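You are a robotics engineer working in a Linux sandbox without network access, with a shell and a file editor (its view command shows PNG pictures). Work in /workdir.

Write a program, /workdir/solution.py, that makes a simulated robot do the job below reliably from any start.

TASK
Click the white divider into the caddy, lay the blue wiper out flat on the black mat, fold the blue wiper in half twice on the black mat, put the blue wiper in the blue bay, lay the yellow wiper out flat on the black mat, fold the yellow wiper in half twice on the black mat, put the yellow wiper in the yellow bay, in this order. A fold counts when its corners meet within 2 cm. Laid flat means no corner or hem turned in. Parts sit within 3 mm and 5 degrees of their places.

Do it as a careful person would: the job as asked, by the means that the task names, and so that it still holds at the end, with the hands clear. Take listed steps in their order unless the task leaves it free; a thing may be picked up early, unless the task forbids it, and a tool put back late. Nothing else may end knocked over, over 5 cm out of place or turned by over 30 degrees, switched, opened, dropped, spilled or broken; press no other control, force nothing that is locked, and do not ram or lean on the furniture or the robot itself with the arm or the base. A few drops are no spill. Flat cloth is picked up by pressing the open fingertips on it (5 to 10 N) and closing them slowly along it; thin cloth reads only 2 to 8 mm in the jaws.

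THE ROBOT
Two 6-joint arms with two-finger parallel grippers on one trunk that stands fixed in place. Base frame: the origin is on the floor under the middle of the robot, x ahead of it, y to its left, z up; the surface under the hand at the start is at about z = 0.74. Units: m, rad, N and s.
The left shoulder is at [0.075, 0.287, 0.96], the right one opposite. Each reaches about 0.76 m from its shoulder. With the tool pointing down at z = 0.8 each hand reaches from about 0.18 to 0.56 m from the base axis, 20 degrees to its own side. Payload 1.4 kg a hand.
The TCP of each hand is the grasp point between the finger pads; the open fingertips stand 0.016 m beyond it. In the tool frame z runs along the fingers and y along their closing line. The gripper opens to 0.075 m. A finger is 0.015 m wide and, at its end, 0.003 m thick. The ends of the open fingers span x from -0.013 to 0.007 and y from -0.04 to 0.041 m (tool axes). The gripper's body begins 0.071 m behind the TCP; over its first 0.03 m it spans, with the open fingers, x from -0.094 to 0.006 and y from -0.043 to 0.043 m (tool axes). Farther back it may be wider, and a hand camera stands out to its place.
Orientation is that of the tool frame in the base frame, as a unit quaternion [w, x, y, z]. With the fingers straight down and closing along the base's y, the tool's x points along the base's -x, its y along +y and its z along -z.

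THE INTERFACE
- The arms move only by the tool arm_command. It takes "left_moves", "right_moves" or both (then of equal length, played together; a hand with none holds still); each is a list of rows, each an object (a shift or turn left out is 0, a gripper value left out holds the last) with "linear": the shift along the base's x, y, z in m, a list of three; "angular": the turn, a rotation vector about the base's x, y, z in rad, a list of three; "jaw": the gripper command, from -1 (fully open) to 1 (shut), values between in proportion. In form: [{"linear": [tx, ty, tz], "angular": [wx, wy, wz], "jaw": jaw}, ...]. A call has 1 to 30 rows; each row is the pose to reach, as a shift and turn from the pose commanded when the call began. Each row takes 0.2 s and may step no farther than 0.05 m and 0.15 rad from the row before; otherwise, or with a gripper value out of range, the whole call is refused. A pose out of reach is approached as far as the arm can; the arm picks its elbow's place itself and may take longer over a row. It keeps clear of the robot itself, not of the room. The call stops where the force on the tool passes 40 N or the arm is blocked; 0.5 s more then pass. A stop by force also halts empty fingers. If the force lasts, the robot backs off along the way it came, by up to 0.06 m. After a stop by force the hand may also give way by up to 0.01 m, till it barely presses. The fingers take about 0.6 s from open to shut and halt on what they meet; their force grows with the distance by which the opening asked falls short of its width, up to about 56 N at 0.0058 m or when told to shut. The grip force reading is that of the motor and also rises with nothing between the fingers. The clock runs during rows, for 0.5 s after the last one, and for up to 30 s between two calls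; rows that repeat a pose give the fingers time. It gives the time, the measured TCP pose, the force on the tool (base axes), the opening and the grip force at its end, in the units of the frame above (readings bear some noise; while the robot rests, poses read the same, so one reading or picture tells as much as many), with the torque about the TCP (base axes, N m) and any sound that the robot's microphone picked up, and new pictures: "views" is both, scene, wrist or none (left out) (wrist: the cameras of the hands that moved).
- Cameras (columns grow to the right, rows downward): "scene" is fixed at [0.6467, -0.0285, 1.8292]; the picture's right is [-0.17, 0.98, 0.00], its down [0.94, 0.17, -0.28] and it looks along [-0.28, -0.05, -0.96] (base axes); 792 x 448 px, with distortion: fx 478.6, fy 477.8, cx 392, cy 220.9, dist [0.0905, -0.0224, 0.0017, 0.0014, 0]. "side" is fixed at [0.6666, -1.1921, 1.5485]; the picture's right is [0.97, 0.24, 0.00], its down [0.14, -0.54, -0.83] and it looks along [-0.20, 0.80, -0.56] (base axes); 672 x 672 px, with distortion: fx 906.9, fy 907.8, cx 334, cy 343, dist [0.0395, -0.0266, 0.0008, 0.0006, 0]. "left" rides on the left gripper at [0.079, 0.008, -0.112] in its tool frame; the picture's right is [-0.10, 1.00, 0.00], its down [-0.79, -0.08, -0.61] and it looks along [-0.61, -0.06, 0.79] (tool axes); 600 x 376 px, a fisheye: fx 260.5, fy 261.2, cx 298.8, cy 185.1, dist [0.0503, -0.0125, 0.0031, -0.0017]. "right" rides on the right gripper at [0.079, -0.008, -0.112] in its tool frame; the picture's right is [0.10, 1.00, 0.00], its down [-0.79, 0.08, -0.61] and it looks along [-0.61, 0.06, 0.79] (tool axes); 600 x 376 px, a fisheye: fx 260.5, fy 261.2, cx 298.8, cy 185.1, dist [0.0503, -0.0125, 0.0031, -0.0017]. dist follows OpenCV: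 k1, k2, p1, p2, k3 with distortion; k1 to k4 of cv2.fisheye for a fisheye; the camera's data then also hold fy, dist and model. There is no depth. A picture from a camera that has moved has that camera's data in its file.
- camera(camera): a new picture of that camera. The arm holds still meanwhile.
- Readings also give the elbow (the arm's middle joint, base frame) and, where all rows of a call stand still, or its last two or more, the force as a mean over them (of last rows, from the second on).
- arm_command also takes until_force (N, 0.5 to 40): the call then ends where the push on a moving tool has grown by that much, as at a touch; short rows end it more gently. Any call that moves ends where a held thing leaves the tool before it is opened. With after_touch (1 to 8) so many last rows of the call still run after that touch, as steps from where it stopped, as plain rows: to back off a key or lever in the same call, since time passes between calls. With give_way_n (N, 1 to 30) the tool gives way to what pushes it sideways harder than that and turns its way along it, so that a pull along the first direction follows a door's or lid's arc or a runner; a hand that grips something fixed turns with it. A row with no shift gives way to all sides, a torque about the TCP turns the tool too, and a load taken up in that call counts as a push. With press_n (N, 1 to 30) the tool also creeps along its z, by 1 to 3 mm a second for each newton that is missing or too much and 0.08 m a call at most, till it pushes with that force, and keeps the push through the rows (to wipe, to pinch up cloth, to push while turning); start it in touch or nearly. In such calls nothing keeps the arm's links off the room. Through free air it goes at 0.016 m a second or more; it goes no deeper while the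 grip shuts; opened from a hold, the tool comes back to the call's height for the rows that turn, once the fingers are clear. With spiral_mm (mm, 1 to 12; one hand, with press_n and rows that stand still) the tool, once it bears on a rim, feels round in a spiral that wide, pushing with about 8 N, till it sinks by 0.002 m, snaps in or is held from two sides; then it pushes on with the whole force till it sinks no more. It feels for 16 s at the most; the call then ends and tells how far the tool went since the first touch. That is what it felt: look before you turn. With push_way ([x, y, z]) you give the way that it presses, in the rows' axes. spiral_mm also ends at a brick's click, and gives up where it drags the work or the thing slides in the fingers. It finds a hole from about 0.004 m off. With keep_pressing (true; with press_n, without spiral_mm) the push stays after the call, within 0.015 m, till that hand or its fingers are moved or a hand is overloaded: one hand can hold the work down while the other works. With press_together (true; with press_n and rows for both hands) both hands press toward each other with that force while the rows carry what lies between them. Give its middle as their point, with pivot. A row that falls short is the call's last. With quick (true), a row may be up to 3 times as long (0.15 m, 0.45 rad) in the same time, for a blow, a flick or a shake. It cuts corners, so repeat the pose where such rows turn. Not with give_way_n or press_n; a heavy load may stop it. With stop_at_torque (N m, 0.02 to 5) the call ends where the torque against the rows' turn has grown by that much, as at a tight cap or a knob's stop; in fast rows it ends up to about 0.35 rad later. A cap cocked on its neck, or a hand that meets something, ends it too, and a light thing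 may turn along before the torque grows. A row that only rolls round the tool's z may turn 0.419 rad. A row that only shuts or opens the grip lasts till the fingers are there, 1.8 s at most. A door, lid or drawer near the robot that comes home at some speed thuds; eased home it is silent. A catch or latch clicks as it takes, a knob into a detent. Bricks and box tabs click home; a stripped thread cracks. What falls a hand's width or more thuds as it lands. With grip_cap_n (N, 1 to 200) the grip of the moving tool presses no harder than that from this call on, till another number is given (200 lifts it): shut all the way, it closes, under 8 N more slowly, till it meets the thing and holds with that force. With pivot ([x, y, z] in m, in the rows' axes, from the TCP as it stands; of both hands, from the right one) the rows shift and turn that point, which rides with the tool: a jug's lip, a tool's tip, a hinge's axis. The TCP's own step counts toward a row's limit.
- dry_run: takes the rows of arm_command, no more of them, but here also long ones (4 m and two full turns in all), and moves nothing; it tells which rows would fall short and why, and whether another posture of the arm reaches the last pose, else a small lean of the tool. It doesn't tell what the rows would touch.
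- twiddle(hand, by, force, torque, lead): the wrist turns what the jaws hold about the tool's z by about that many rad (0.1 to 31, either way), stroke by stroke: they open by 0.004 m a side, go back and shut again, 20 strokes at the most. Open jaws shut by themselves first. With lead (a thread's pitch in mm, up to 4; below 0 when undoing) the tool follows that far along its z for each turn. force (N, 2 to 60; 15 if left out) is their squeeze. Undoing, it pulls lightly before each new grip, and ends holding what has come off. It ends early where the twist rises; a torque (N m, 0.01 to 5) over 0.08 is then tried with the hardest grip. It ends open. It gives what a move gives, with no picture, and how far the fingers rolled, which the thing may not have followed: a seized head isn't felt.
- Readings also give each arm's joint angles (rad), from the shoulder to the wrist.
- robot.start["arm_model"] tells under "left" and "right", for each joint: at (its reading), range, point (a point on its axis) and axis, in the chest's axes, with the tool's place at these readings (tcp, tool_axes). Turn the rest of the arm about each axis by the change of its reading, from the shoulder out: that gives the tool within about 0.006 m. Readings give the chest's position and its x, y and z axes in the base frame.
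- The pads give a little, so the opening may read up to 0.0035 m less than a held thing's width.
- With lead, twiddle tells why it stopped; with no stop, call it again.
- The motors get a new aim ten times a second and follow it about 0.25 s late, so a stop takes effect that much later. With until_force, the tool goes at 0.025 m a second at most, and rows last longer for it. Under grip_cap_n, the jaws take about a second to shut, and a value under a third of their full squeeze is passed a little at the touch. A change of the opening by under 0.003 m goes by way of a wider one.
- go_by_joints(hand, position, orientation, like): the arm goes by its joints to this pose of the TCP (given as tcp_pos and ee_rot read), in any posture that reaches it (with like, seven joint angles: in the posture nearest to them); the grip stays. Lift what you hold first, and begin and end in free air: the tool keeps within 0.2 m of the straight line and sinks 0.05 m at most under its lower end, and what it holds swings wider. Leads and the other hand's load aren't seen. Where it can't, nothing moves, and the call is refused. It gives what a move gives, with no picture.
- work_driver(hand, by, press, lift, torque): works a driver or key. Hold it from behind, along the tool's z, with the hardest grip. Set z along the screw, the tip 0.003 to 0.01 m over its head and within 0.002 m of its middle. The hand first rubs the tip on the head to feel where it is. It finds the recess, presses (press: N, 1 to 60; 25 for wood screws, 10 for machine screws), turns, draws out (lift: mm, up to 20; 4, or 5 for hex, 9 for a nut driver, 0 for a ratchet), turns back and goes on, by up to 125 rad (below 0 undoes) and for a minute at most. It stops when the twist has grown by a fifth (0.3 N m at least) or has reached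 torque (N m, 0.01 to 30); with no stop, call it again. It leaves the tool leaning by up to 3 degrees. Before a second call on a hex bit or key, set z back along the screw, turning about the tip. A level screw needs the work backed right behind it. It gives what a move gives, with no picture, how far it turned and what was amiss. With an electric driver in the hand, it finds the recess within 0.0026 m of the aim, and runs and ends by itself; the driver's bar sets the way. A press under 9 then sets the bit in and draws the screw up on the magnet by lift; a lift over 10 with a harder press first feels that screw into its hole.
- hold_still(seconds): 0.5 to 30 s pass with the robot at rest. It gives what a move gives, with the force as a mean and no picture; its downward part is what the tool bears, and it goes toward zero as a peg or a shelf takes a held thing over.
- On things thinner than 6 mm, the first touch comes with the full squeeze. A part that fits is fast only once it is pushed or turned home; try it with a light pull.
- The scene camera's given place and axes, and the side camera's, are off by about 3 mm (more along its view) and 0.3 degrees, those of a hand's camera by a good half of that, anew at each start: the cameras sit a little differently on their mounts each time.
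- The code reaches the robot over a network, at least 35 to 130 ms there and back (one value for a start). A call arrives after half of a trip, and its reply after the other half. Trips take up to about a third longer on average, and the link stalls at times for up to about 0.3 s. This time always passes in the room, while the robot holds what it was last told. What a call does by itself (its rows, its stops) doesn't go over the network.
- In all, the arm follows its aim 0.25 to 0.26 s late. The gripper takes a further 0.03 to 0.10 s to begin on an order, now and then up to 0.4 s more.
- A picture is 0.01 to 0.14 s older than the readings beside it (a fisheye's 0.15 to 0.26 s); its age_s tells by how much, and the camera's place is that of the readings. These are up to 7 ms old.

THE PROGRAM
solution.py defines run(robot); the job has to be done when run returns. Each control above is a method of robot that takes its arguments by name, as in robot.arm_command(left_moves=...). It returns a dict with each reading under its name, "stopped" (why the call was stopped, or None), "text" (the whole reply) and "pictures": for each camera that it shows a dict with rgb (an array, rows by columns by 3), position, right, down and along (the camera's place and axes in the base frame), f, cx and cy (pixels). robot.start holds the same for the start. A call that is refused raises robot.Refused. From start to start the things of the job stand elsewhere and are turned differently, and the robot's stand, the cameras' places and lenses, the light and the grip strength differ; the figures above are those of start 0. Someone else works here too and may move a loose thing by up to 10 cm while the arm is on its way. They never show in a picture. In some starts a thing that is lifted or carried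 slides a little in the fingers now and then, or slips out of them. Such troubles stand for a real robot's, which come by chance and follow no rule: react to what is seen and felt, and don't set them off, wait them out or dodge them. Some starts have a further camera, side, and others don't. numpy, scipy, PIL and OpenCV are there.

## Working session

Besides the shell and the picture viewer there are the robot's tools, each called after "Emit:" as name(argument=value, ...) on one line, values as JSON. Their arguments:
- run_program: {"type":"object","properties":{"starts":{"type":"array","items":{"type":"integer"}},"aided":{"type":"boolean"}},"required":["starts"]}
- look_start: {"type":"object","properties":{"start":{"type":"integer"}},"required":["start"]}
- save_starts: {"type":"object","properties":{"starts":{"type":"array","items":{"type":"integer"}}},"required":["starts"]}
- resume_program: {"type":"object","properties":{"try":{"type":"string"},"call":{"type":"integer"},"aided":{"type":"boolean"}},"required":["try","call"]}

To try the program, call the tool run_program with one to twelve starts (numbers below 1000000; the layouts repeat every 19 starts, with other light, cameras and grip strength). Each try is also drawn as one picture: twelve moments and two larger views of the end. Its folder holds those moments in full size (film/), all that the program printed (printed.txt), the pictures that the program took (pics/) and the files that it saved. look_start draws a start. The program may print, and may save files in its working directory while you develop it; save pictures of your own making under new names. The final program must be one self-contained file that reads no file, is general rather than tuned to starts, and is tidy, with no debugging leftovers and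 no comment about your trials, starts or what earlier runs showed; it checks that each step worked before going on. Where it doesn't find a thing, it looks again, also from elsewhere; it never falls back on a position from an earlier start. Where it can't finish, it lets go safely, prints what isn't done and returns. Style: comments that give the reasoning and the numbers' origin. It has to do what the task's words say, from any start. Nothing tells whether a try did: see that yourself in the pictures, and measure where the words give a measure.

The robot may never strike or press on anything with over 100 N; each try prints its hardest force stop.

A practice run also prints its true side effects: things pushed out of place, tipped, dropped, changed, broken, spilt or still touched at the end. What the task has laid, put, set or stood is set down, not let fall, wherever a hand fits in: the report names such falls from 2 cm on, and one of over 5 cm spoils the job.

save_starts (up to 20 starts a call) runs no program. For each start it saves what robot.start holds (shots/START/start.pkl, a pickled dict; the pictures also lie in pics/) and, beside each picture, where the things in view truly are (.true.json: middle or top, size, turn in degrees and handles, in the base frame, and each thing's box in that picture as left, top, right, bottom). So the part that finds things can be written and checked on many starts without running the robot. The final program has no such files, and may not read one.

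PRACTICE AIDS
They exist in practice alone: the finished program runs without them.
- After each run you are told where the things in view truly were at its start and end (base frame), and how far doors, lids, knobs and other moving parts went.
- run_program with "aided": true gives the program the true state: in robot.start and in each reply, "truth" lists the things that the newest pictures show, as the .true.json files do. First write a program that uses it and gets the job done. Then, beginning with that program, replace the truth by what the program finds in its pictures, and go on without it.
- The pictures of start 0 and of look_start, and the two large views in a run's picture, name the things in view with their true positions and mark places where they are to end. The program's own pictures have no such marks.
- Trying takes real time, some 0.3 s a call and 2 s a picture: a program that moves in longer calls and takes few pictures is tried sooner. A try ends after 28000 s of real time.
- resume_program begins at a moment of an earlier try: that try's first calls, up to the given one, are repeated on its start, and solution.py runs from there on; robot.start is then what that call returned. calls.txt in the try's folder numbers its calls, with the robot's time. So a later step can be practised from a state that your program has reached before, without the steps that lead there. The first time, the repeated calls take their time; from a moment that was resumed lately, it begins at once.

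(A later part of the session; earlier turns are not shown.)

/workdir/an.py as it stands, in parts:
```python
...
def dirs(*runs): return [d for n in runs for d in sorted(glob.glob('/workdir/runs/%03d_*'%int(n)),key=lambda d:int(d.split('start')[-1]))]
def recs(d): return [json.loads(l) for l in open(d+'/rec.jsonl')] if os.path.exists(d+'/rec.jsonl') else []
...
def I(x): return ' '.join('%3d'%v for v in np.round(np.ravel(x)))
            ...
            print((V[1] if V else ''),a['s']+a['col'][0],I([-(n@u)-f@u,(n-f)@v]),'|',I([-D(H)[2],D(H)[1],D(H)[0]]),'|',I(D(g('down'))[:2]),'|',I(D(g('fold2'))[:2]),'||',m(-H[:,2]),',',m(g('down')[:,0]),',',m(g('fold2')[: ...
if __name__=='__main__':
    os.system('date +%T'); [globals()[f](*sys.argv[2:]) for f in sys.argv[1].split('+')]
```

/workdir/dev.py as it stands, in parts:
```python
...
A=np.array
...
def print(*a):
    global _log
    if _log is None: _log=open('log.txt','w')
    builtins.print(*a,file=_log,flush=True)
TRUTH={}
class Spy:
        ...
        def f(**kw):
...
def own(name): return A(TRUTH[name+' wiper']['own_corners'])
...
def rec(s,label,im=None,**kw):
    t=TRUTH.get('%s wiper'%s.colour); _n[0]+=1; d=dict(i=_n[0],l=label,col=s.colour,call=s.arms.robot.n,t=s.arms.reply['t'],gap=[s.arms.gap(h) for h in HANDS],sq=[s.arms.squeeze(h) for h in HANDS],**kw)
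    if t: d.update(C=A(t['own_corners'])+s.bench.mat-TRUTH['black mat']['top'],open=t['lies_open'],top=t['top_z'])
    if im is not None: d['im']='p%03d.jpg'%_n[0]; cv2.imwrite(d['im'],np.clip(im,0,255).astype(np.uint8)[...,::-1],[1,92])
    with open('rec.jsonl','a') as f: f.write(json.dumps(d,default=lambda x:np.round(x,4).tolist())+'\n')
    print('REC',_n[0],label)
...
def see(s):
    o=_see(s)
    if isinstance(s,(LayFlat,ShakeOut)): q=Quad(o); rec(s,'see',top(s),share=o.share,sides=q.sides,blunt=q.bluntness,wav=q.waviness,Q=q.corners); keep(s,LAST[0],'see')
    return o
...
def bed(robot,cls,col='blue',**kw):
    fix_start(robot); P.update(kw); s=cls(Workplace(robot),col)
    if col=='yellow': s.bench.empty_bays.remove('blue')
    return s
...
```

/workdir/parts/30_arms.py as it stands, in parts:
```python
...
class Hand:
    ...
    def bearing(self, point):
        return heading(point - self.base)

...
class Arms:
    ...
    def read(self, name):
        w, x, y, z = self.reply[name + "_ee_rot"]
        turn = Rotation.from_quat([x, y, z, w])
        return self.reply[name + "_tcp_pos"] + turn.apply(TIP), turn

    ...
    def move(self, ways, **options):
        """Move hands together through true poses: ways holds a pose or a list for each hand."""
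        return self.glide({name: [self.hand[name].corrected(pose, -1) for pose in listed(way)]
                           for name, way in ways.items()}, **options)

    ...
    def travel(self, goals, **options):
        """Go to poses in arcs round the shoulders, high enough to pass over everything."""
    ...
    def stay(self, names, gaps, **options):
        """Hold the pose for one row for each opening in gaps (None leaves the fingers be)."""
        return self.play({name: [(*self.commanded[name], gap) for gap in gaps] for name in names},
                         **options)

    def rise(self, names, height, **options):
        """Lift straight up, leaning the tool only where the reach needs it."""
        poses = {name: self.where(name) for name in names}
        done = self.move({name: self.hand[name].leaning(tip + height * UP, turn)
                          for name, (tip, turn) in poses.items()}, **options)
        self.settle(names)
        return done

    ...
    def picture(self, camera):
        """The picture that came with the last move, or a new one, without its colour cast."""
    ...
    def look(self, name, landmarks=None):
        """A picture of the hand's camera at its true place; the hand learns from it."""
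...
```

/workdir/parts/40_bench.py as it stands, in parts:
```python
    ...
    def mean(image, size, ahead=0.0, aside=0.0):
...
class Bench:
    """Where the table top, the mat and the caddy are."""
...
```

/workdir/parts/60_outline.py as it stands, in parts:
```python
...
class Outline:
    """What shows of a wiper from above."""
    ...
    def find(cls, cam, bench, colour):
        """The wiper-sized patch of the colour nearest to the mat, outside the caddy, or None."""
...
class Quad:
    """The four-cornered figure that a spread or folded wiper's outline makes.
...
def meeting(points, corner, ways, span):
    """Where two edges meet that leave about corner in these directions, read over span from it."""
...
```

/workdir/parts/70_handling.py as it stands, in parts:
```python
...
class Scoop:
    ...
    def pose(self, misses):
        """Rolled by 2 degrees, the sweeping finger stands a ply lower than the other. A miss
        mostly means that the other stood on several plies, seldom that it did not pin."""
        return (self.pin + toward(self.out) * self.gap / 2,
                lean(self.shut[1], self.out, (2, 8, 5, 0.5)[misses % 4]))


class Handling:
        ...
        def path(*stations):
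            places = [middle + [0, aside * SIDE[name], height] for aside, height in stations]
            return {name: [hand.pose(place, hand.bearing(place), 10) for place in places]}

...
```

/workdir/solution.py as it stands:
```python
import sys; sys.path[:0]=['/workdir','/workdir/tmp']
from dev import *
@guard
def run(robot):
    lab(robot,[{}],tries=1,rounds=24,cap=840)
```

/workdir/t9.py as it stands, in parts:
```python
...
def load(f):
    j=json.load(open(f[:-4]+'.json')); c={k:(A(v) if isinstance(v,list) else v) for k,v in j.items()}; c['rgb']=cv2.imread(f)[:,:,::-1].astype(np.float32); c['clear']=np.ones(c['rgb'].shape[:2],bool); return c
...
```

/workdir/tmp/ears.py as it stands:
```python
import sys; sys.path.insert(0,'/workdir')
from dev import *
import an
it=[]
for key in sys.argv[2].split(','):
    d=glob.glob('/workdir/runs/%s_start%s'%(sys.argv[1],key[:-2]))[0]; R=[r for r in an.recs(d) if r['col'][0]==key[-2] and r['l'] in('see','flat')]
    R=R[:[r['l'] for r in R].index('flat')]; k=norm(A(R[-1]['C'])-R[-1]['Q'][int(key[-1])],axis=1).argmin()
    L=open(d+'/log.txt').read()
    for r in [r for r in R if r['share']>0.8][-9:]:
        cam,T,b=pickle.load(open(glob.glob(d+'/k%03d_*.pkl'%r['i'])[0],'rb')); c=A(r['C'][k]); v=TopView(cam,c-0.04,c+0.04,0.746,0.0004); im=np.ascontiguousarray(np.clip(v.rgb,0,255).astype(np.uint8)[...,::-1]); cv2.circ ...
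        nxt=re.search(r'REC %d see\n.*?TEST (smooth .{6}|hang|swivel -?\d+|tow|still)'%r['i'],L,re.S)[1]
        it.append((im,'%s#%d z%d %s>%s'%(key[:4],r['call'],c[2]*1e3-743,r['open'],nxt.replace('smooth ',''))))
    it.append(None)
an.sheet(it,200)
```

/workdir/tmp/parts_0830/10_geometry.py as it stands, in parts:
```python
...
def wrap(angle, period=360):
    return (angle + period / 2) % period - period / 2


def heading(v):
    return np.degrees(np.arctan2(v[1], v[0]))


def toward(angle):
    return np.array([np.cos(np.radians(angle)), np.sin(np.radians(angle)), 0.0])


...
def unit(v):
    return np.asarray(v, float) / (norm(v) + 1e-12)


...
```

View /workdir/tmp/a.png

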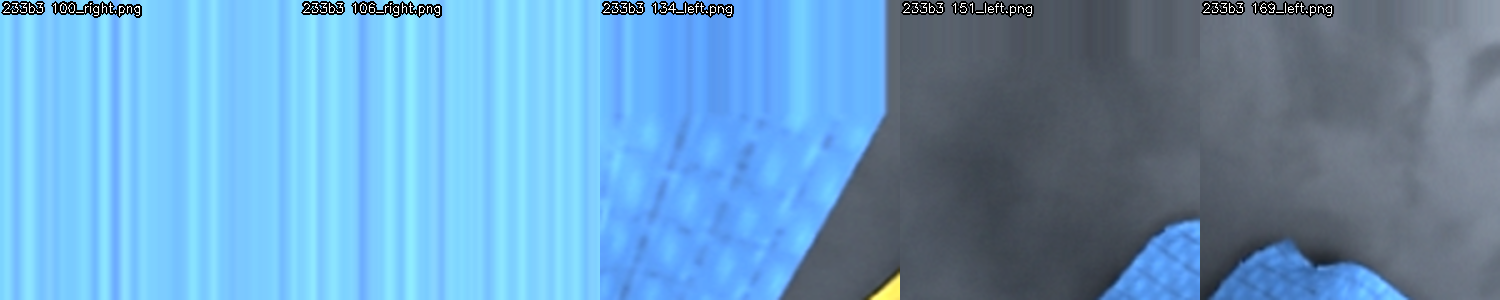

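```bash
cd /workdir; ls runs/289_start228/pics | grep png | tr '\n' ' '; df -h . | tail -1; grep -E 'TEST (hang|tow|quad|swivel)' runs/289_start{223,228,230}/log.txt | cut -c15-120; sed -n '/REC 3 /,/REC 6 /p' runs/289_start228/log.txt | grep '^#' | cut -c1-200 | head -40
```

```text
000_left.png 000_right.png 000_scene.png 000_side.png 001_scene.png 002_scene.png 003_scene.png 004_scene.png 005_right.png 007_right.png 010_right.png 011_right.png 012_right.png 014_right.png 015_right.png 022_right.png 024_scene.png 027_left.png 038_scene.png 039_left.png 039_right.png 046_scene.png 047_left.png 047_right.png 062_scene.png 063_left.png 063_right.png 074_scene.png 075_left.png 075_right.png 087_scene.png 088_left.png 088_right.png 099_scene.png 100_left.png 100_right.png 105_scene.png 106_left.png 106_right.png 113_scene.png 114_left.png 114_right.png 119_scene.png 120_scene.png 121_left.png 121_right.png 129_left.png 129_right.png 132_scene.png 134_right.png 138_scene.png 139_scene.png 140_left.png 144_right.png 149_right.png 154_right.png 157_right.png 158_right.png 162_scene.png 163_scene.png 164_left.png 173_scene.png 174_left.png 174_right.png 184_scene.png 186_left.png 186_right.png 196_scene.png 198_left.png 198_right.png 209_scene.png 210_left.png 210_right.png /dev/vda        252G   17G   66G  20% /
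223/log.txt:TEST quad 0.304 [141. 252. 196. 380.] [52. 68. 32. 21.] 179 33 46
223/log.txt:TEST tow left -109 10 [ 0.465 -0.135] 30
223/log.txt:TEST quad 0.41 [166. 301. 202. 344.] [17. 85. 20. 23.] 93 23 -36
223/log.txt:TEST hang [(-90, 10), (90, 10)]
223/log.txt:TEST quad 0.938 [264. 243. 275. 286.] [36. 19. 16. 16.] 37 5 12
223/log.txt:TEST hang [(-90, 10), (90, 10)]
223/log.txt:TEST quad 1.002 [261. 285. 283. 286.] [20. 17. 18. 19.] 14 -5 -10
223/log.txt:TEST quad 1.021 [278. 291. 285. 283.] [22. 20. 19. 20.] 5 1 -7
223/log.txt:TEST swivel -100
223/log.txt:TEST quad 0.959 [285. 279. 285. 262.] [18. 17. 18. 24.] 6 -10 19
223/log.txt:TEST quad 1.011 [289. 285. 287. 273.] [19. 18. 20. 24.] 9 3 12
223/log.txt:TEST quad 1.018 [290. 284. 287. 275.] [21. 19. 18. 22.] 7 3 9
223/log.txt:TEST quad 1.019 [290. 287. 287. 271.] [20. 18. 20. 26.] 8 -1 10
223/log.txt:TEST quad 1.015 [287. 286. 288. 275.] [22. 20. 17. 26.] 9 -1 9
223/log.txt:TEST quad 0.35 [186. 207. 238. 167.] [25. 47. 48. 56.] 76 -38 4
223/log.txt:TEST tow left -66 10 [ 0.375 -0.135] 73
223/log.txt:TEST quad 0.836 [283. 281. 373.  10.] [22. 18. 22. 34.] 126 34 71
223/log.txt:TEST hang [(-90, 10), (0, 28)]
223/log.txt:TEST quad 0.977 [273. 274. 276. 284.] [21. 15. 22. 17.] 8 -1 1
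223/log.txt:TEST quad 1.004 [285. 280. 282. 286.] [20. 16. 19. 17.] 5 1 2
223/log.txt:TEST swivel 100
223/log.txt:TEST quad 0.994 [284. 281. 279. 279.] [15. 18. 15. 20.] 6 12 -3
223/log.txt:TEST quad 0.995 [285. 282. 278. 282.] [15. 18. 19. 20.] 5 0 0
228/log.txt:TEST quad 0.311 [ 97. 196.  73. 228.] [34. 39. 42. 63.] 162 45 62
228/log.txt:TEST tow left -122 10 [ 0.435 -0.195] 35
228/log.txt:TEST quad 0.336 [219. 204. 174. 179.] [71. 34. 28. 39.] 64 -6 -5
228/log.txt:TEST swivel 90
228/log.txt:TEST quad 0.317 [560.  90. 283. 374.] [17. 48. 35. 17.] 68 -8 286
228/log.txt:TEST hang [(-90, 20), (90, 10)]
228/log.txt:TEST quad 0.629 [241. 150. 264. 230.] [17. 24. 64. 15.] 37 11 13
228/log.txt:TEST hang [(-90, 10), (90, 10)]
228/log.txt:TEST quad 0.888 [259. 272. 265. 288.] [36. 13. 34. 16.] 37 3 -7
228/log.txt:TEST hang [(-90, 10), (0, 10)]
228/log.txt:TEST quad 0.887 [262. 272. 259. 283.] [34. 13. 34. 15.] 34 2 -4
228/log.txt:TEST hang [(-90, 22), (90, 10)]
228/log.txt:TEST quad 1.002 [278. 283. 274. 280.] [18. 12. 19. 15.] 8 -1 -1
228/log.txt:TEST quad 1.02 [287. 284. 283. 284.] [18. 13. 20. 15.] 5 1 -5
228/log.txt:TEST swivel 100
228/log.txt:TEST quad 1.01 [281. 284. 286. 279.] [17. 19. 13. 20.] 7 9 6
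228/log.txt:TEST quad 1.012 [282. 282. 285. 281.] [16. 20. 15. 24.] 7 0 9
228/log.txt:TEST quad 0.32 [ 51. 187. 189. 178.] [81. 19. 38. 17.] 48 23 37
228/log.txt:TEST tow left -65 10 [ 0.375 -0.155] 77
228/log.txt:TEST quad 0.615 [270. 139. 246. 277.] [19. 46. 22. 17.] 86 -4 -53
228/log.txt:TEST hang [(-90, 10), (90, 10)]
228/log.txt:TEST quad 0.712 [292. 320. 125. 278.] [17. 17. 18. 32.] 88 31 -69
228/log.txt:TEST hang [(-90, 10), (90, 10)]
228/log.txt:TEST quad 0.737 [283. 260. 382.  29.] [28. 24. 19. 83.] 260 42 44
228/log.txt:TEST hang [(-90, 10), (90, 10)]
228/log.txt:TEST quad 1.0 [274. 283. 283. 286.] [16. 16. 20. 19.] 7 3 1
230/log.txt:TEST quad 0.305 [146.  99. 166. 288.] [22. 55. 18. 17.] 46 14 -34
230/log.txt:TEST hang [(-90, 30), (90, 10)]
230/log.txt:TEST quad 0.989 [283. 285. 273. 281.] [17. 11. 16. 13.] 4 -1 -14
230/log.txt:TEST quad 1.009 [284. 282. 283. 287.] [17. 12. 16. 13.] 2 0 -6
230/log.txt:TEST swivel 100
230/log.txt:TEST quad 1.002 [287. 283. 285. 280.] [15. 15. 10. 17.] 3 9 8
230/log.txt:TEST quad 1.006 [288. 284. 285. 287.] [13. 15. 10. 18.] 3 0 7
230/log.txt:TEST quad 0.318 [234.  30. 157. 144.] [ 53. 138.  17.  16.] 105 31 14
230/log.txt:TEST tow left 8 30 [ 0.435 -0.22 ] -60
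230/log.txt:TEST quad 0.63 [246. 270. 269. 282.] [44. 24. 15. 16.] 104 23 1
230/log.txt:TEST hang [(-90, 10), (0, 10)]
230/log.txt:TEST quad 0.982 [267. 286. 273. 282.] [19. 32. 15. 15.] 15 -2 7
230/log.txt:TEST quad 0.998 [281. 287. 282. 285.] [20. 32. 15. 17.] 6 0 6
230/log.txt:TEST quad 0.998 [273. 283. 286. 288.] [18. 28. 13. 18.] 10 1 1
230/log.txt:TEST quad 1.001 [274. 284. 286. 289.] [18. 28. 15. 16.] 9 -1 3
230/log.txt:TEST quad 1.011 [283. 288. 286. 287.] [17. 34. 14. 19.] 5 1 3
230/log.txt:TEST quad 1.0 [272. 286. 286. 287.] [17. 30. 15. 17.] 10 -1 -1
230/log.txt:TEST quad 1.009 [282. 286. 287. 288.] [17. 32. 14. 17.] 6 1 3
#35 g/scoop/touch/travel/glide t120(+6.3) | l [0.3866, -0.0383, 0.8305] F[-2.38, 2.37, 0.29] gap 39.4 g0 | r [0.5297, -0.1335, 0.8297] F[-2.21, -0.82, 0.31] gap 40.3 g0
#36 ead/hang/scoop/touch/glide t122(+2.1) | l [0.3857, -0.0371, 0.7699] F[-0.6, 0.6, 0.7] gap 39.4 g0 | r [0.5316, -0.1315, 0.7688] F[0.6, -0.5, 1.8] gap 40.3 g0
#37 read/hang/scoop/touch/stay t124(+1.8) | l [0.3853, -0.0374, 0.7631] F[-2.59, 1.75, 7.14] gap 39.4 g0 | r [0.5312, -0.1318, 0.7627] F[-0.17, -0.1, 6.44] gap 40.3 g0
#38 lab/spread/hang/scoop t126(+1.8) | l [0.3851, -0.0502, 0.7638] F[-2.6, 3.9, 9.3] gap 7.2 g17 | r [0.5211, -0.1247, 0.7633] F[4.1, 0.7, 12.2] gap 5.9 g8
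#39 ad/hang/scoop/tighten/stay t132(+6.2) | r [0.5209, -0.1249, 0.7632] F[2.25, -0.43, 10.7] gap 3.1 g20
#40 ab/spread/hang/carry/glide t133(+1.1) | l [0.3821, -0.061, 0.807] F[-0.8, 1.0, -1.7] gap 1.6 g56 | r [0.5083, -0.1222, 0.8028] F[5.8, 2.1, -0.5] gap 3.0 g19
#41 ab/spread/hang/carry/glide t139(+6.6) | l [0.2663, 0.0141, 1.0322] F[-2.7, -2.3, -2.2] gap 1.6 g56 | r [0.2646, -0.2142, 1.0289] F[1.4, 3.9, 0.9] gap 3.0 g19
#42 ab/spread/hang/carry/glide t141(+1.2) | l [0.2661, 0.014, 1.0322] F[0.54, -3.9, 0.5] gap 1.6 g56 | r [0.2646, -0.2142, 1.0289] F[1.25, 3.7, 0.33] gap 3.0 g18
#43 ab/spread/hang/carry/glide t147(+6.0) | l [0.5679, 0.0149, 0.786] F[1.2, -5.0, -0.2] gap 1.6 g56 | r [0.5697, -0.2104, 0.7808] F[-5.9, 1.6, 0.3] gap 3.0 g18
#44 ab/spread/hang/let_go/stay t148(+1.6) | l [0.5674, 0.0268, 0.7845] F[-1.69, 0.43, 0.06] gap 50.6 g0 | r [0.5679, -0.2225, 0.7801] F[2.83, 1.11, -0.54] gap 49.8 g0
#45 ead/hang/let_go/rise/glide t149(+1.0) | l [0.5643, 0.0234, 0.8262] F[3.3, -1.4, -0.9] gap 50.6 g0 | r [0.5613, -0.2214, 0.8196] F[0.9, -0.3, -0.8] gap 49.8 g0
#46 overview/park/travel/glide t156(+6.6) | l [0.1093, 0.5731, 0.9496] F[-0.38, -0.3, -0.77] gap 50.6 g0 | r [0.1, -0.5723, 0.9456] F[0.21, -2.08, 0.44] gap 49.8 g0
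#47 g/scoop/touch/travel/glide t163(+6.8) | l [0.365, -0.0745, 0.8343] F[-1.5, 1.99, 0.4] gap 40.2 g0 | r [0.4141, -0.2723, 0.8314] F[-1.81, -0.5, 0.28] gap 40.2 g0
#48 ead/hang/scoop/touch/glide t165(+2.1) | l [0.3647, -0.0739, 0.7732] F[0.0, -0.1, 0.8] gap 40.2 g0 | r [0.4123, -0.2715, 0.7689] F[-0.5, -0.7, 0.9] gap 40.2 g0
#49 read/hang/scoop/touch/stay t166(+1.8) | l [0.3646, -0.0732, 0.7636] F[-0.17, -0.1, 6.46] gap 40.2 g0 | r [0.4116, -0.2718, 0.7617] F[-2.04, -0.03, 6.75] gap 39.8 g0
#50 lab/spread/hang/scoop t168(+1.8) | l [0.3773, -0.0706, 0.7638] F[-0.9, -1.7, 11.5] gap 2.0 g56 | r [0.4265, -0.2717, 0.7627] F[-2.9, 0.8, 7.9] gap 1.9 g54
#51 ab/spread/hang/carry/glide t170(+1.2) | l [0.3894, -0.0695, 0.8068] F[-1.9, 0.9, -1.3] gap 2.2 g56 | r [0.435, -0.2704, 0.8042] F[0.8, 0.1, -1.6] gap 1.9 g54
#52 ab/spread/hang/carry/glide t175(+5.9) | l [0.5954, 0.0229, 1.0294] F[1.08, -5.44, 0.52] gap 1.9 g56 | r [0.596, -0.2101, 1.0359] F[-3.46, 4.01, -1.66] gap 1.9 g54
#53 ab/spread/hang/carry/glide t181(+6.0) | l [0.3099, 0.0115, 0.7855] F[1.9, -6.7, -0.5] gap 1.9 g56 | r [0.3075, -0.2115, 0.7811] F[2.6, 5.1, -0.4] gap 1.9 g54
#54 ab/spread/hang/let_go/stay t183(+1.6) | l [0.3031, 0.0335, 0.7828] F[0.67, -1.68, -0.69] gap 50.0 g0 | r [0.302, -0.2252, 0.7813] F[-0.11, 0.99, -0.21] gap 49.7 g0
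#55 ead/hang/let_go/rise/glide t184(+1.0) | l [0.3079, 0.0344, 0.8258] F[1.7, -2.9, -0.9] gap 50.0 g0 | r [0.3039, -0.2251, 0.8259] F[-0.2, 0.2, -1.7] gap 49.7 g0
#56 overview/park/travel/glide t190(+6.4) | l [0.1099, 0.5718, 0.9489] F[-0.64, -2.15, -0.89] gap 50.0 g0 | r [0.0999, -0.572, 0.9444] F[0.15, 0.6, -0.29] gap 49.7 g0
#57 g/scoop/touch/travel/glide t197(+6.7) | l [0.2959, 0.0114, 0.8307] F[-1.65, 1.69, -0.09] gap 40.2 g0 | r [0.3291, -0.2435, 0.8291] F[-0.06, 0.13, 0.79] gap 39.7 g0
#58 ead/hang/scoop/touch/glide t199(+2.1) | l [0.3, 0.0113, 0.7723] F[-0.1, -1.4, 1.5] gap 40.2 g0 | r [0.3284, -0.2422, 0.7664] F[1.0, 0.8, 0.9] gap 39.7 g0
#59 read/hang/scoop/touch/stay t201(+1.7) | l [0.2994, 0.0118, 0.7625] F[-0.98, 0.73, 6.3] gap 40.2 g1 | r [0.3281, -0.2422, 0.7609] F[-1.42, -0.24, 5.75] gap 39.5 g0
#60 lab/spread/hang/scoop t203(+1.8) | l [0.3124, 0.0103, 0.7624] F[-1.5, 0.0, 10.8] gap 4.2 g9 | r [0.3232, -0.2328, 0.7617] F[2.8, -2.1, 12.4] gap 5.6 g10
#61 ad/hang/scoop/tighten/stay t205(+2.7) | l [0.3106, 0.0096, 0.7641] F[0.38, -0.74, 0.4] gap 9.6 g0 | r [0.3252, -0.2345, 0.7635] F[-0.09, -0.11, 1.21] gap 9.6 g0
#62 ab/spread/hang/carry/glide t207(+1.4) | l [0.3253, 0.0074, 0.808] F[1.2, -0.4, -0.9] gap 9.6 g0 | r [0.3083, -0.2193, 0.8053] F[0.9, -0.1, -2.1] gap 9.6 g0
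#63 ab/spread/hang/carry/glide t213(+6.4) | l [0.5975, 0.0359, 1.0313] F[-3.54, 1.61, -1.33] gap 9.6 g0 | r [0.5812, -0.2008, 1.0338] F[-4.31, -0.63, -1.92] gap 9.6 g0
#64 ab/spread/hang/carry/glide t219(+6.0) | l [0.3048, 0.0316, 0.7835] F[2.4, -1.6, -1.9] gap 9.6 g0 | r [0.2849, -0.2019, 0.7805] F[0.4, 0.3, 0.0] gap 9.6 g0
#65 ab/spread/hang/let_go/stay t221(+1.6) | l [0.3052, 0.0318, 0.7836] F[-0.17, 0.05, -0.01] gap 50.4 g0 | r [0.2855, -0.2024, 0.7804] F[0.15, -0.03, 0.07] gap 49.5 g0
#66 ead/hang/let_go/rise/glide t222(+0.9) | l [0.3108, 0.0316, 0.8274] F[-0.3, 0.4, -1.5] gap 50.4 g0 | r [0.278, -0.1962, 0.8244] F[0.1, -0.4, -1.0] gap 49.5 g0
#67 overview/park/travel/glide t228(+6.4) | l [0.1103, 0.5743, 0.9507] F[-0.72, -1.65, -0.64] gap 50.4 g0 | r [0.0997, -0.5714, 0.9443] F[-0.6, 1.39, -0.47] gap 49.5 g0
```

```bash
cd /workdir; grep -A3 '^#61 ' runs/289_start228/log.txt | cut -c1-220; grep -h -A1 'tighten' runs/28[5-9]_*/log.txt | grep -E -o 'gap [0-9.]+ g[0-9]+|>>.*' | sed -E 's/gap [0-9.]+ g([0-9])$/weak/; s/gap.*/ok/' | sort | uniq -c; python3 an.py show 289 223b,228b,230y,222b,233b,236b 'see' 190
```

```text
#61 ad/hang/scoop/tighten/stay t205(+2.7) | l [0.3106, 0.0096, 0.7641] F[0.38, -0.74, 0.4] gap 9.6 g0 | r [0.3252, -0.2345, 0.7635] F[-0.09, -0.11, 1.21] gap 9.6 g0
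      >> right hand out of reach, approached as far as the arm can: row 1 (row 1: the arm can't take that pose from this posture; short by 0.0 m and 0.052 rad)
#62 ab/spread/hang/carry/glide t207(+1.4) | l [0.3253, 0.0074, 0.808] F[1.2, -0.4, -0.9] gap 9.6 g0 | r [0.3083, -0.2193, 0.8053] F[0.9, -0.1, -2.1] gap 9.6 g0
#63 ab/spread/hang/carry/glide t213(+6.4) | l [0.5975, 0.0359, 1.0313] F[-3.54, 1.61, -1.33] gap 9.6 g0 | r [0.5812, -0.2008, 1.0338] F[-4.31, -0.63, -1.92] gap 9.6 g0
      1 >> right hand out of reach, approached as far as the arm can: row 1 (row 1: the arm can't take that pose from this posture; short by 0.0 m and 0.052 rad)
     86 ok
      3 weak
09:01:37
```

View /workdir/tmp/a.png

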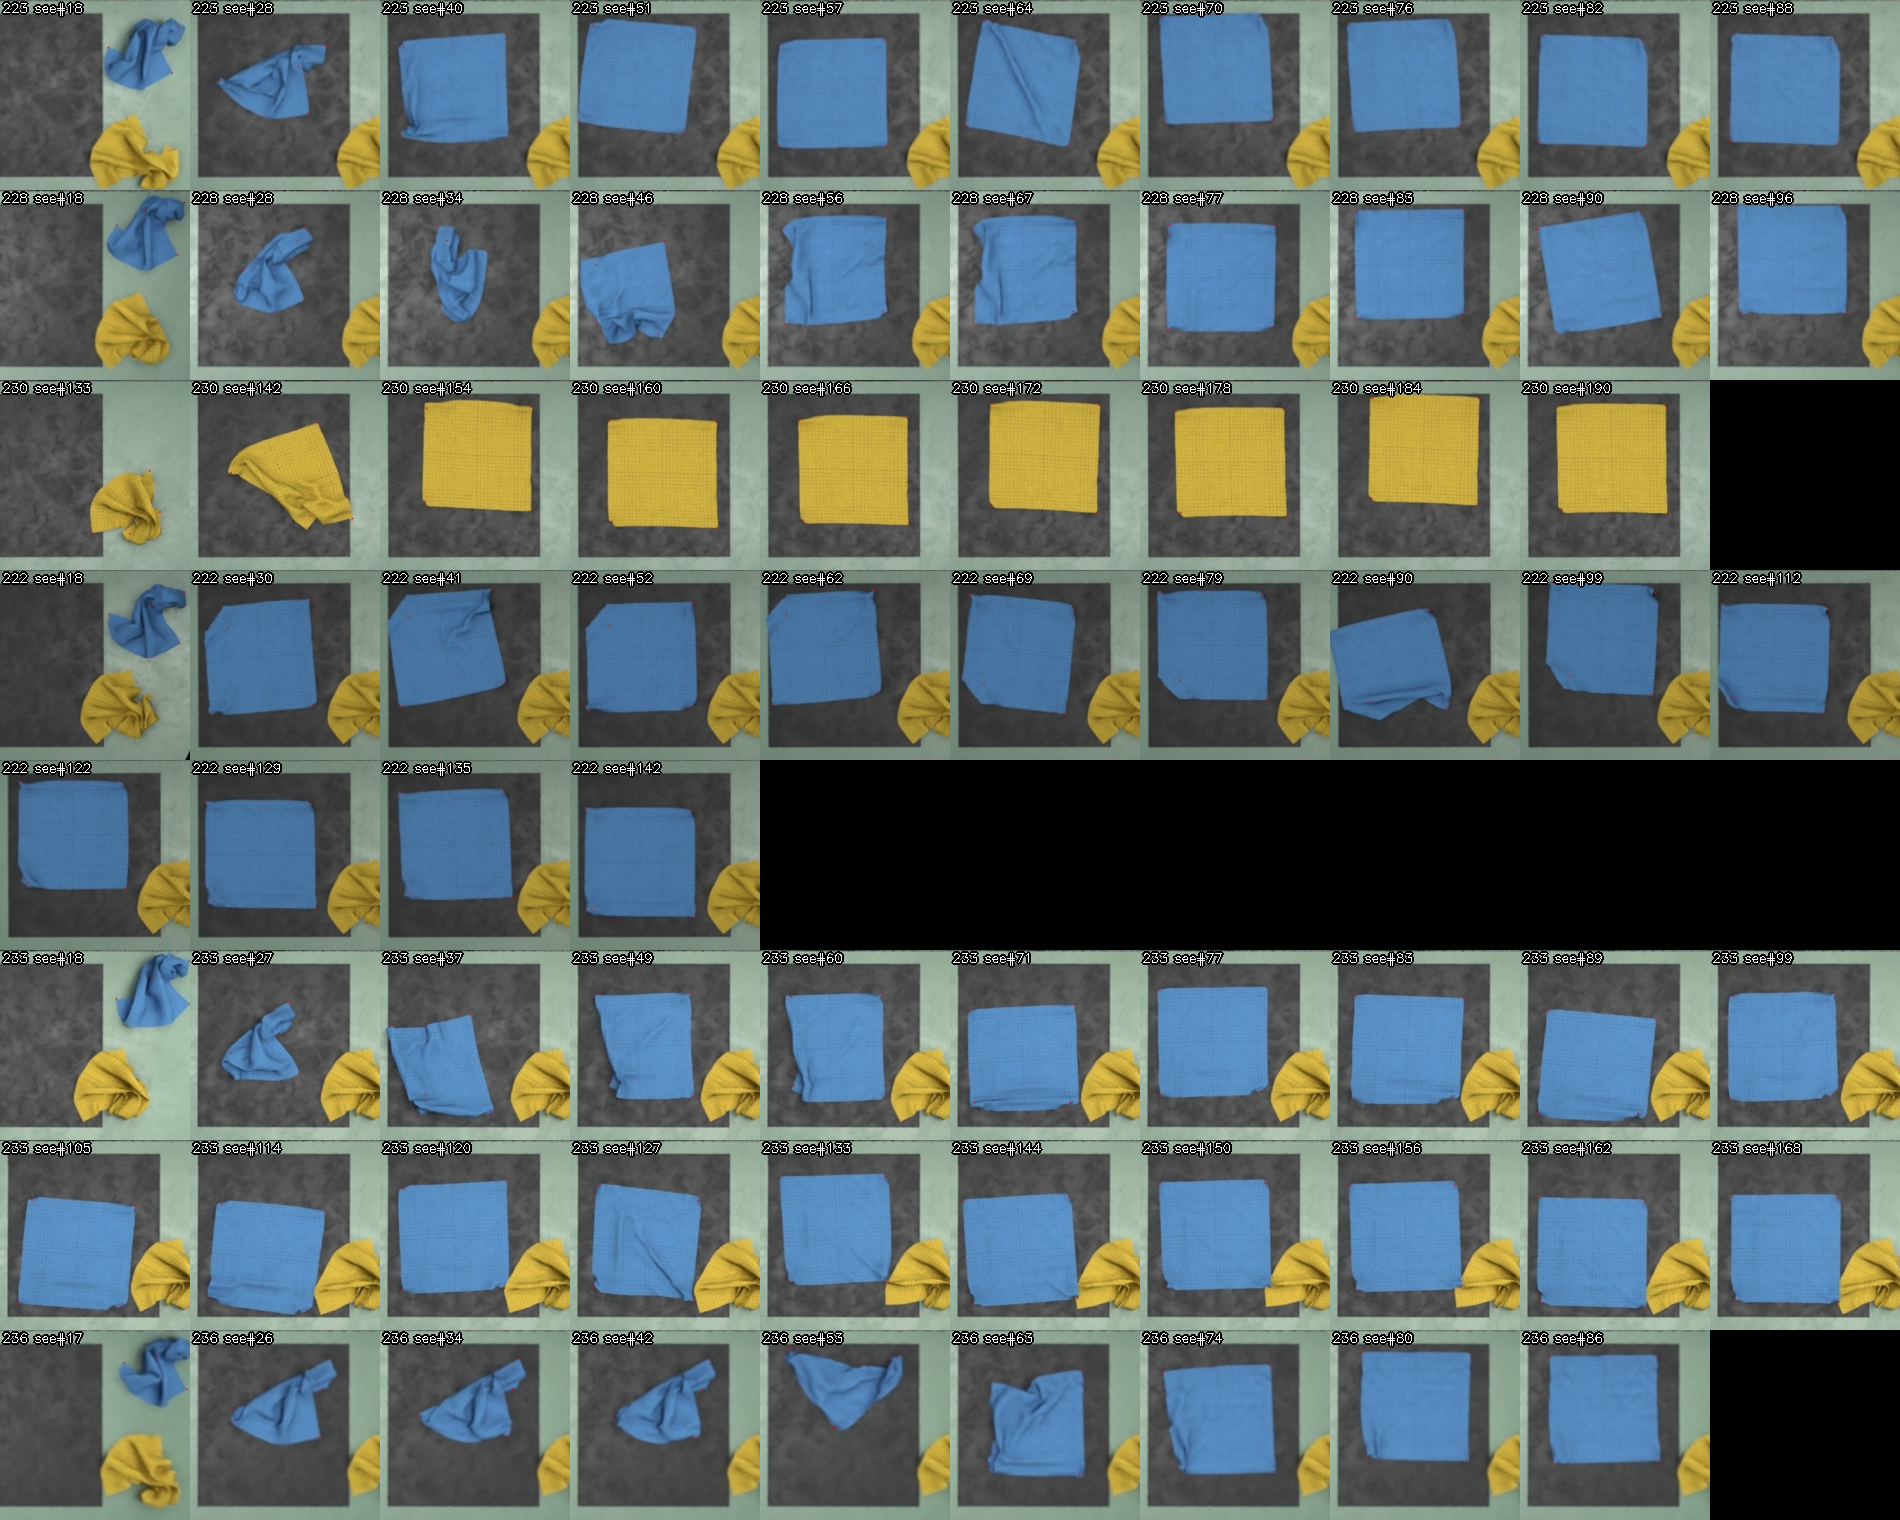

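```bash
cd /workdir; grep -l grip_cap runs/*/solution.py tmp/*.py tmp/*/*.py 2>/dev/null | cut -d_ -f1 | uniq | tr '\n' ' '; for r in $(seq 255 289); do n=$(ls -d runs/${r}_* | wc -l); [ $n -gt 3 ] && echo -n "$r:$n "; done; echo; nproc
cat > tmp/dmg.py <<'E'
import sys; sys.path.insert(0,'/workdir')
from dev import *
import an
from multiprocessing import Pool
def ideal(o,q):
    c=q.corners
    return A([meeting(o.points,c[i],c[[i-1,i-3]]-c[i],(0.06,0.2)) for i in range(4)])
def one(d):
    out=[]; L=open(d+'/log.txt').read()
    for col in BAYS:
        R=[r for r in an.recs(d) if r['col']==col and r['l'] in('see','flat')]
        if 'flat' not in [r['l'] for r in R]: continue
        R=R[:[r['l'] for r in R].index('flat')+1]; r=R[-1]; f=glob.glob(d+'/k%03d_*.pkl'%r['i'])
        if not f: continue
        cam,T,b=pickle.load(open(f[0],'rb')); B=Bench.__new__(Bench); B.__dict__=b; o=Outline.find(cam,B,col); q=Quad(o); I=ideal(o,q); C=A(r['C']); k=[norm(C-p,axis=1).argmin() for p in I]
        inn=A([(I[i]-C[k[i]])@toward(q.outs[i]) for i in range(4)])*1e3
        seen=A([((I[i]-o.points)@toward(q.outs[i])).min() for i in range(4)])*1e3
        G={j:[] for j in range(4)}
        for a,n in zip(R,R[1:]):
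            seg=L.split('REC %d see\n'%a['i'])[1].split('REC %d '%n['i'])[0]; kind=re.search('TEST (hang|tow)(.*)',seg)
            if not kind: continue
            ls=[l for l in seg.split('\n') if l.startswith('#')]; pr=[l for l in ls if 'touch/stay' in l]; sc=[l for l in ls if re.search('scoop t',l)]; ca=[l for l in ls if 'carry' in l]
            if not sc: continue
            g=lambda l:{m[0]:(A(eval(m[1])),float(m[2]),int(m[3])) for m in re.findall(r'\| (.) (\[.*?\]) F.*? gap ([-\d.]+) g(-?\d+)',l)}
            for h,(p,gap,sq) in g(sc[0]).items():
                C0=A(a['C']); j=norm((C0-p)[:,:2],axis=1).argmin(); e=g(ca[-1])[h] if ca else (0,gap,sq)
                yaw=eval(kind[2])['lr'.index(h)] if kind[1]=='hang' else (0,0)
                G[j].append('%s%d/%.1f/%d%s'%(kind[1][0],abs(yaw[0]),e[1],e[2],'' if ca else '!'))
        for i in range(4): out.append((d.split('/')[-1].replace('start','')+col[0],i,int(k[i]),inn[i],seen[i],C[k[i]][2]*1e3-743,q.bluntness[i]*1e3,G[k[i]]))
    return out
if __name__=='__main__':
    rows=sum(Pool(8).map(one,an.dirs(*sys.argv[1:])),[]); pickle.dump(rows,open('/workdir/tmp/dmg.pkl','wb')); p=builtins.print
    def st(n,rs):
        if rs: v=A([r[3] for r in rs]); p('%-26s n%3d mean %.1f  >10: %d  >14: %d  z>6: %d'%(n,len(v),v.mean(),(v>10).sum(),(v>14).sum(),sum(r[5]>6 for r in rs)))
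    for n in range(4): st('grips %d'%n,[r for r in rows if min(len(r[7]),3)==n])
    for j in range(4): st('own %d gripped'%j,[r for r in rows if r[7] and r[2]==j])
    s=[r for r in rows if len(r[7])==1]
    for t in('t0','h90','h45','h0'): st(t,[r for r in s if r[7][0].startswith(t+'/')])
    st('weak',[r for r in s if int(r[7][0].split('/')[2].rstrip('!'))<35])
    for r in sorted(rows,key=lambda r:-r[3])[:36]: p('%s.%d own%d in%3.0f seen%3.0f z%2.0f b%2.0f'%r[:7],' '.join(r[7]))
E
OMP_NUM_THREADS=1 python3 tmp/dmg.py $(for r in $(seq 270 289); do n=$(ls -d runs/${r}_* | wc -l); [ $n -gt 3 ] && echo -n "$r "; done)
```

```text
runs/071 runs/072 runs/073 tmp/cp.py 264:12 265:12 273:12 278:12 279:12 289:12 
2
grips 0                    n117 mean -0.2  >10: 4  >14: 3  z>6: 9
grips 1                    n100 mean 4.9  >10: 15  >14: 8  z>6: 19
grips 2                    n 75 mean 2.8  >10: 5  >14: 1  z>6: 20
grips 3                    n 28 mean 5.4  >10: 4  >14: 3  z>6: 10
own 0 gripped              n 30 mean 0.8  >10: 0  >14: 0  z>6: 13
own 1 gripped              n 21 mean 9.4  >10: 8  >14: 5  z>6: 3
own 2 gripped              n 73 mean 2.2  >10: 0  >14: 0  z>6: 19
own 3 gripped              n 79 mean 5.9  >10: 16  >14: 7  z>6: 14
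t0                         n  5 mean -0.4  >10: 0  >14: 0  z>6: 0
h90                        n 84 mean 5.3  >10: 14  >14: 8  z>6: 16
h45                        n  4 mean 6.0  >10: 1  >14: 0  z>6: 1
h0                         n  7 mean 3.1  >10: 0  >14: 0  z>6: 2
weak                       n 20 mean 4.7  >10: 5  >14: 2  z>6: 7
289_222b.1 own1 in 27 seen 14 z 1 b24 h90/1.9/32 h90/1.8/15 h90/2.0/59 h90/2.8/19
278_206y.2 own1 in 26 seen 23 z19 b46 
289_223b.3 own1 in 23 seen 15 z 1 b28 h90/2.3/50
273_187y.2 own1 in 22 seen 19 z20 b46 
278_198b.2 own3 in 19 seen 21 z 6 b30 h90/1.6/59
278_198y.2 own1 in 19 seen 17 z 3 b26 h90/1.6/58
273_193b.0 own1 in 18 seen  7 z 1 b34 
278_200b.2 own3 in 17 seen 11 z 5 b26 h90/2.3/11
289_228b.3 own3 in 17 seen 13 z 1 b24 h90/1.6/56 h90/1.9/56
278_201b.2 own3 in 17 seen 14 z 1 b22 h90/1.7/50
289_233b.3 own1 in 16 seen 13 z 1 b30 h90/2.7/20 h90/2.9/23 h90/1.5/54
279_209b.2 own3 in 16 seen 17 z 1 b26 h90/1.7/56
289_222b.3 own3 in 15 seen 15 z 6 b26 h90/1.9/18 h90/1.7/59 h90/2.0/59 t0/1.9/23 h90/1.6/59
289_226b.1 own1 in 15 seen 12 z16 b24 h90/2.4/32
278_202b.2 own3 in 14 seen 15 z 1 b28 h90/1.8/56
273_184b.2 own3 in 13 seen 12 z 1 b24 h90/1.3/59
278_206b.2 own3 in 13 seen 12 z 1 b26 h90/1.5/56
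289_230y.1 own1 in 12 seen 10 z 1 b32 
273_196b.2 own3 in 12 seen 15 z 1 b20 h90/1.9/57 h45/2.5/29
273_193b.2 own3 in 11 seen 13 z 2 b20 h90/2.3/25
289_226y.3 own1 in 11 seen 10 z 6 b20 h90/2.1/19
273_189y.1 own1 in 11 seen 12 z 1 b30 h45/2.0/31
289_233b.1 own3 in 11 seen 14 z11 b15 h90/2.1/55 h90/1.6/29 h0/0.0/2! h90/2.4/55
273_196y.0 own3 in 11 seen  9 z11 b24 h90/1.9/57
279_208b.2 own3 in 11 seen 13 z 1 b14 h90/1.9/59
279_208y.2 own1 in 11 seen 13 z16 b24 h90/1.4/59 h0/2.1/59
273_187y.0 own3 in 10 seen  9 z 1 b28 t0/2.0/60 h90/1.6/58
273_184y.0 own3 in 10 seen 11 z 9 b24 t0/2.2/20 h90/2.5/58
273_187b.2 own3 in 10 seen 11 z 2 b15 h90/2.2/59
289_221y.3 own3 in  9 seen  9 z14 b15 t0/2.1/56 h90/2.2/56 h90/2.6/23
289_230y.0 own2 in  9 seen 10 z 2 b17 t0/1.9/55 h0/2.1/12
289_220b.3 own3 in  9 seen 10 z 1 b20 h90/1.8/48
289_227y.3 own1 in  9 seen 10 z 1 b22 h90/1.9/59
278_207y.2 own1 in  9 seen 12 z 1 b18 h90/2.2/42
273_189b.2 own3 in  9 seen 11 z 9 b17 h45/2.0/30
278_197b.2 own3 in  9 seen 11 z 1 b13 h90/2.0/58
```

```bash
cd /workdir; for k in 278_start198 278_start200 278_start201 279_start209 278_start202 289_start223; do python3 - <<E
import an
print('$k',[(r['call'],round(r['share'],2)) for r in an.recs('runs/$k') if r['col']=='blue' and r['l'] in('see','flat')])
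E
done; python3 tmp/ears.py 278 198b2,200b2,201b2,202b2,206b2
cat > solution.py <<'E'
import sys; sys.path.insert(0,'/workdir')
from dev import *
def ideal(o,q):
    c=q.corners
    return A([meeting(o.points,c[i],c[[i-1,i-3]]-c[i],(0.06,0.2)) for i in range(4)])
def state(s,l):
    o=s.see(); q=Quad(o); I=ideal(o,q); C=own('blue')+s.bench.mat-TRUTH['black mat']['top']; k=[norm(C-p,axis=1).argmin() for p in I]
    inn=A([(I[i]-C[k[i]])@toward(q.outs[i]) for i in range(4)])*1e3
    builtins.print(l,inn.round(),(C[k][:,2]*1e3-743).round(),(norm(C[k]-np.roll(C[k],-1,0),axis=1)*1e3).round()); return o,q,I,C[k],inn
@guard
def run(robot):
    s=bed(robot,LayFlat); a=s.arms; i=None
    for force in(8,25):
        o,q,I,C,inn=state(s,'before'); i=inn.argmax() if i is None else i; h='left' if i>1 else 'right'; H=s.hand[h]
        tip=o.points[((o.points-I[i])@toward(q.outs[i])).argmax()]; way=unit(at(C[i]-I[i],0)); spot=at(tip,MAT_Z)-0.010*toward(q.outs[i])
        b=H.bearing(spot); yaw=b+wrap(heading(way)-b,180); ps=lambda d,z:H.pose(spot+d*way+z*UP,yaw,0)
        for z in(0.07,0.05,0.035): a.travel({h:ps(0,z)},gap=0.004,views='wrist'); cam=a.look(h)
        rec(s,'w',cam['rgb'][40:300,170:430]*1.3)
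        a.move({h:[ps(-0.004,0.016),ps(0.022,0.002)]},speed=0.02,views='wrist'); rec(s,'w',a.picture(h)['rgb'][40:300,170:430]*1.3)
        a.stay([h],[None]*20,press_n=force,views='wrist'); rec(s,'w',a.picture(h)['rgb'][40:300,170:430]*1.3)
        a.rise([h],0.035,views='wrist'); rec(s,'w',a.picture(h)['rgb'][40:300,170:430]*1.3)
    state(s,'after')
E
```

```text
278_start198 [(18, 0.28), (28, 0.43), (39, 0.99), (45, 1.01), (51, 1.01), (57, 1.01), (63, 1.01), (69, 1.01), (75, 0.99), (76, 0.99)]
278_start200 [(29, 0.29), (39, 0.41), (50, 1.0), (56, 1.01), (62, 0.98), (68, 1.0), (69, 1.0), (87, 0.27), (97, 0.43), (108, 0.4), (119, 0.98), (125, 1.0), (131, 1.01), (137, 0.95), (143, 0.99), (144, 0.99), (162, 0.28), (173, 0.4), (184, 0.52), (196, 0.49), (208, 0.41), (214, 0.38), (224, 0.98), (230, 1.0), (236, 1.01), (242, 1.01), (248, 1.0), (254, 1.01), (255, 1.01), (272, 0.26)]
278_start201 [(18, 0.3), (28, 0.41), (39, 1.0), (45, 1.02), (51, 0.98), (52, 0.98), (70, 0.29), (81, 0.33), (93, 0.74), (103, 1.0), (109, 1.02), (115, 1.0), (121, 1.01), (127, 1.01), (133, 1.02), (134, 1.02), (152, 0.27), (160, 0.27), (171, 0.31), (176, 0.31), (188, 0.6), (191, 0.6), (202, 1.0), (208, 1.01), (214, 1.01), (220, 1.01), (226, 1.01), (232, 1.02), (238, 1.01), (244, 1.02), (250, 0.95), (251, 0.95), (269, 0.29)]
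279_start209 [(21, 0.31), (31, 0.32), (41, 0.8), (51, 0.99), (57, 1.01), (63, 1.01), (69, 1.01), (75, 1.01), (81, 1.01), (87, 0.97), (88, 0.98)]
278_start202 [(19, 0.3), (30, 0.99), (36, 1.01), (42, 0.98), (48, 1.0), (54, 1.0), (55, 1.0)]
289_start223 [(18, 0.3), (28, 0.41), (40, 0.94), (51, 1.0), (57, 1.02), (64, 0.96), (70, 1.01), (76, 1.02), (82, 1.02), (88, 1.01), (89, 1.01)]
```

View /workdir/tmp/a.png

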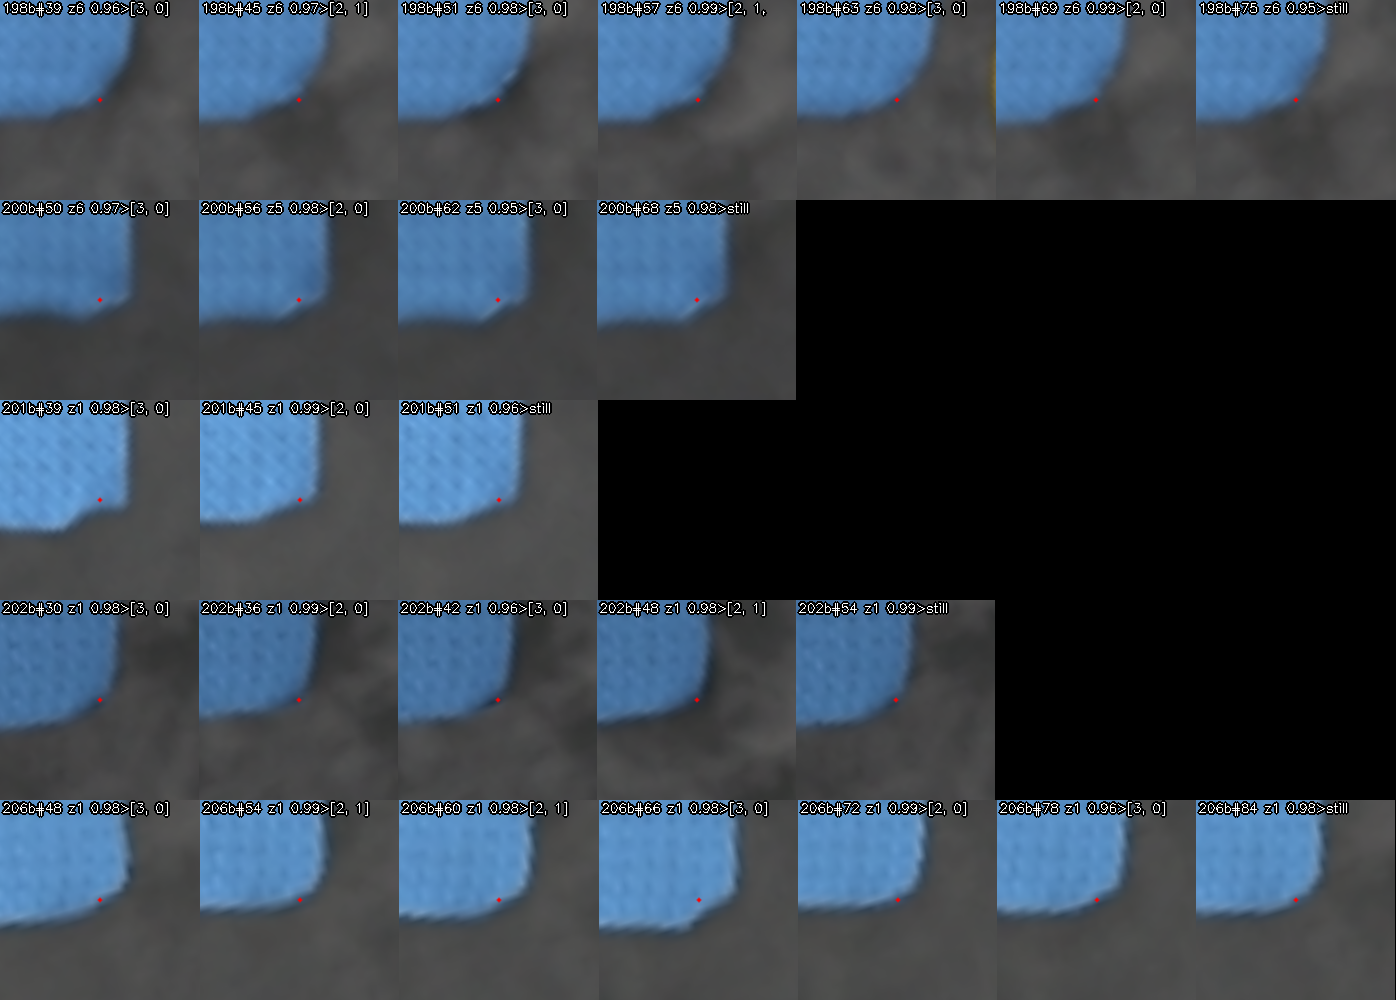

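Emit:
resume_program(try="278_start201", call=45, aided=true)

```text
start 201: the program ran to its end; ended at 202 s after 16 calls; force stops 0; side effects: none; picture: runs/290_start201/film.png
truly, at the start (base frame, m): white divider middle [0.37, -0.22, 0.771], turned 0.0 degrees; blue wiper middle [0.295, 0.321, 0.76], its own corners [[0.241, 0.409, 0.741], [0.261, 0.308, 0.741], [0.294, 0.225, 0.741], [0.361, 0.392, 0.743]], 31% lying open; black mat top [0.42, 0.01, 0.743], turned -90.0 degrees; blue bay top [0.306, -0.36, 0.744], turned -90.0 degrees; yellow wiper middle [0.557, 0.359, 0.758], its own corners [[0.553, 0.424, 0.742], [0.609, 0.351, 0.741], [0.625, 0.281, 0.741], [0.429, 0.354, 0.741]], 32% lying open; yellow bay top [0.494, -0.36, 0.744], turned -90.0 degrees; wiper caddy middle [0.4, -0.36, 0.758], turned -90.0 degrees
truly, at the end (base frame, m): white divider middle [0.4, -0.36, 0.775], turned -90.0 degrees; blue wiper middle [0.417, -0.023, 0.744], its own corners [[0.274, 0.123, 0.745], [0.278, -0.163, 0.744], [0.562, -0.167, 0.746], [0.548, 0.109, 0.75]], 99% lying open; black mat top [0.42, 0.01, 0.743], turned -90.0 degrees; blue bay top [0.306, -0.36, 0.744], turned -90.0 degrees; yellow wiper middle [0.557, 0.359, 0.758], its own corners [[0.553, 0.424, 0.742], [0.609, 0.351, 0.741], [0.625, 0.281, 0.741], [0.429, 0.354, 0.741]], 32% lying open; yellow bay top [0.494, -0.36, 0.744], turned -90.0 degrees; wiper caddy middle [0.4, -0.36, 0.758], turned -90.0 degrees
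before [ 1.  3.  9. -1.] [1. 4. 1. 2.] [284. 281. 279. 286.]
before [ 1.  3. 10. -1.] [1. 4. 4. 2.] [284. 280. 277. 286.]
after [ 1.  3. 14. -1.] [1. 3. 7. 2.] [284. 276. 274. 286.]
```

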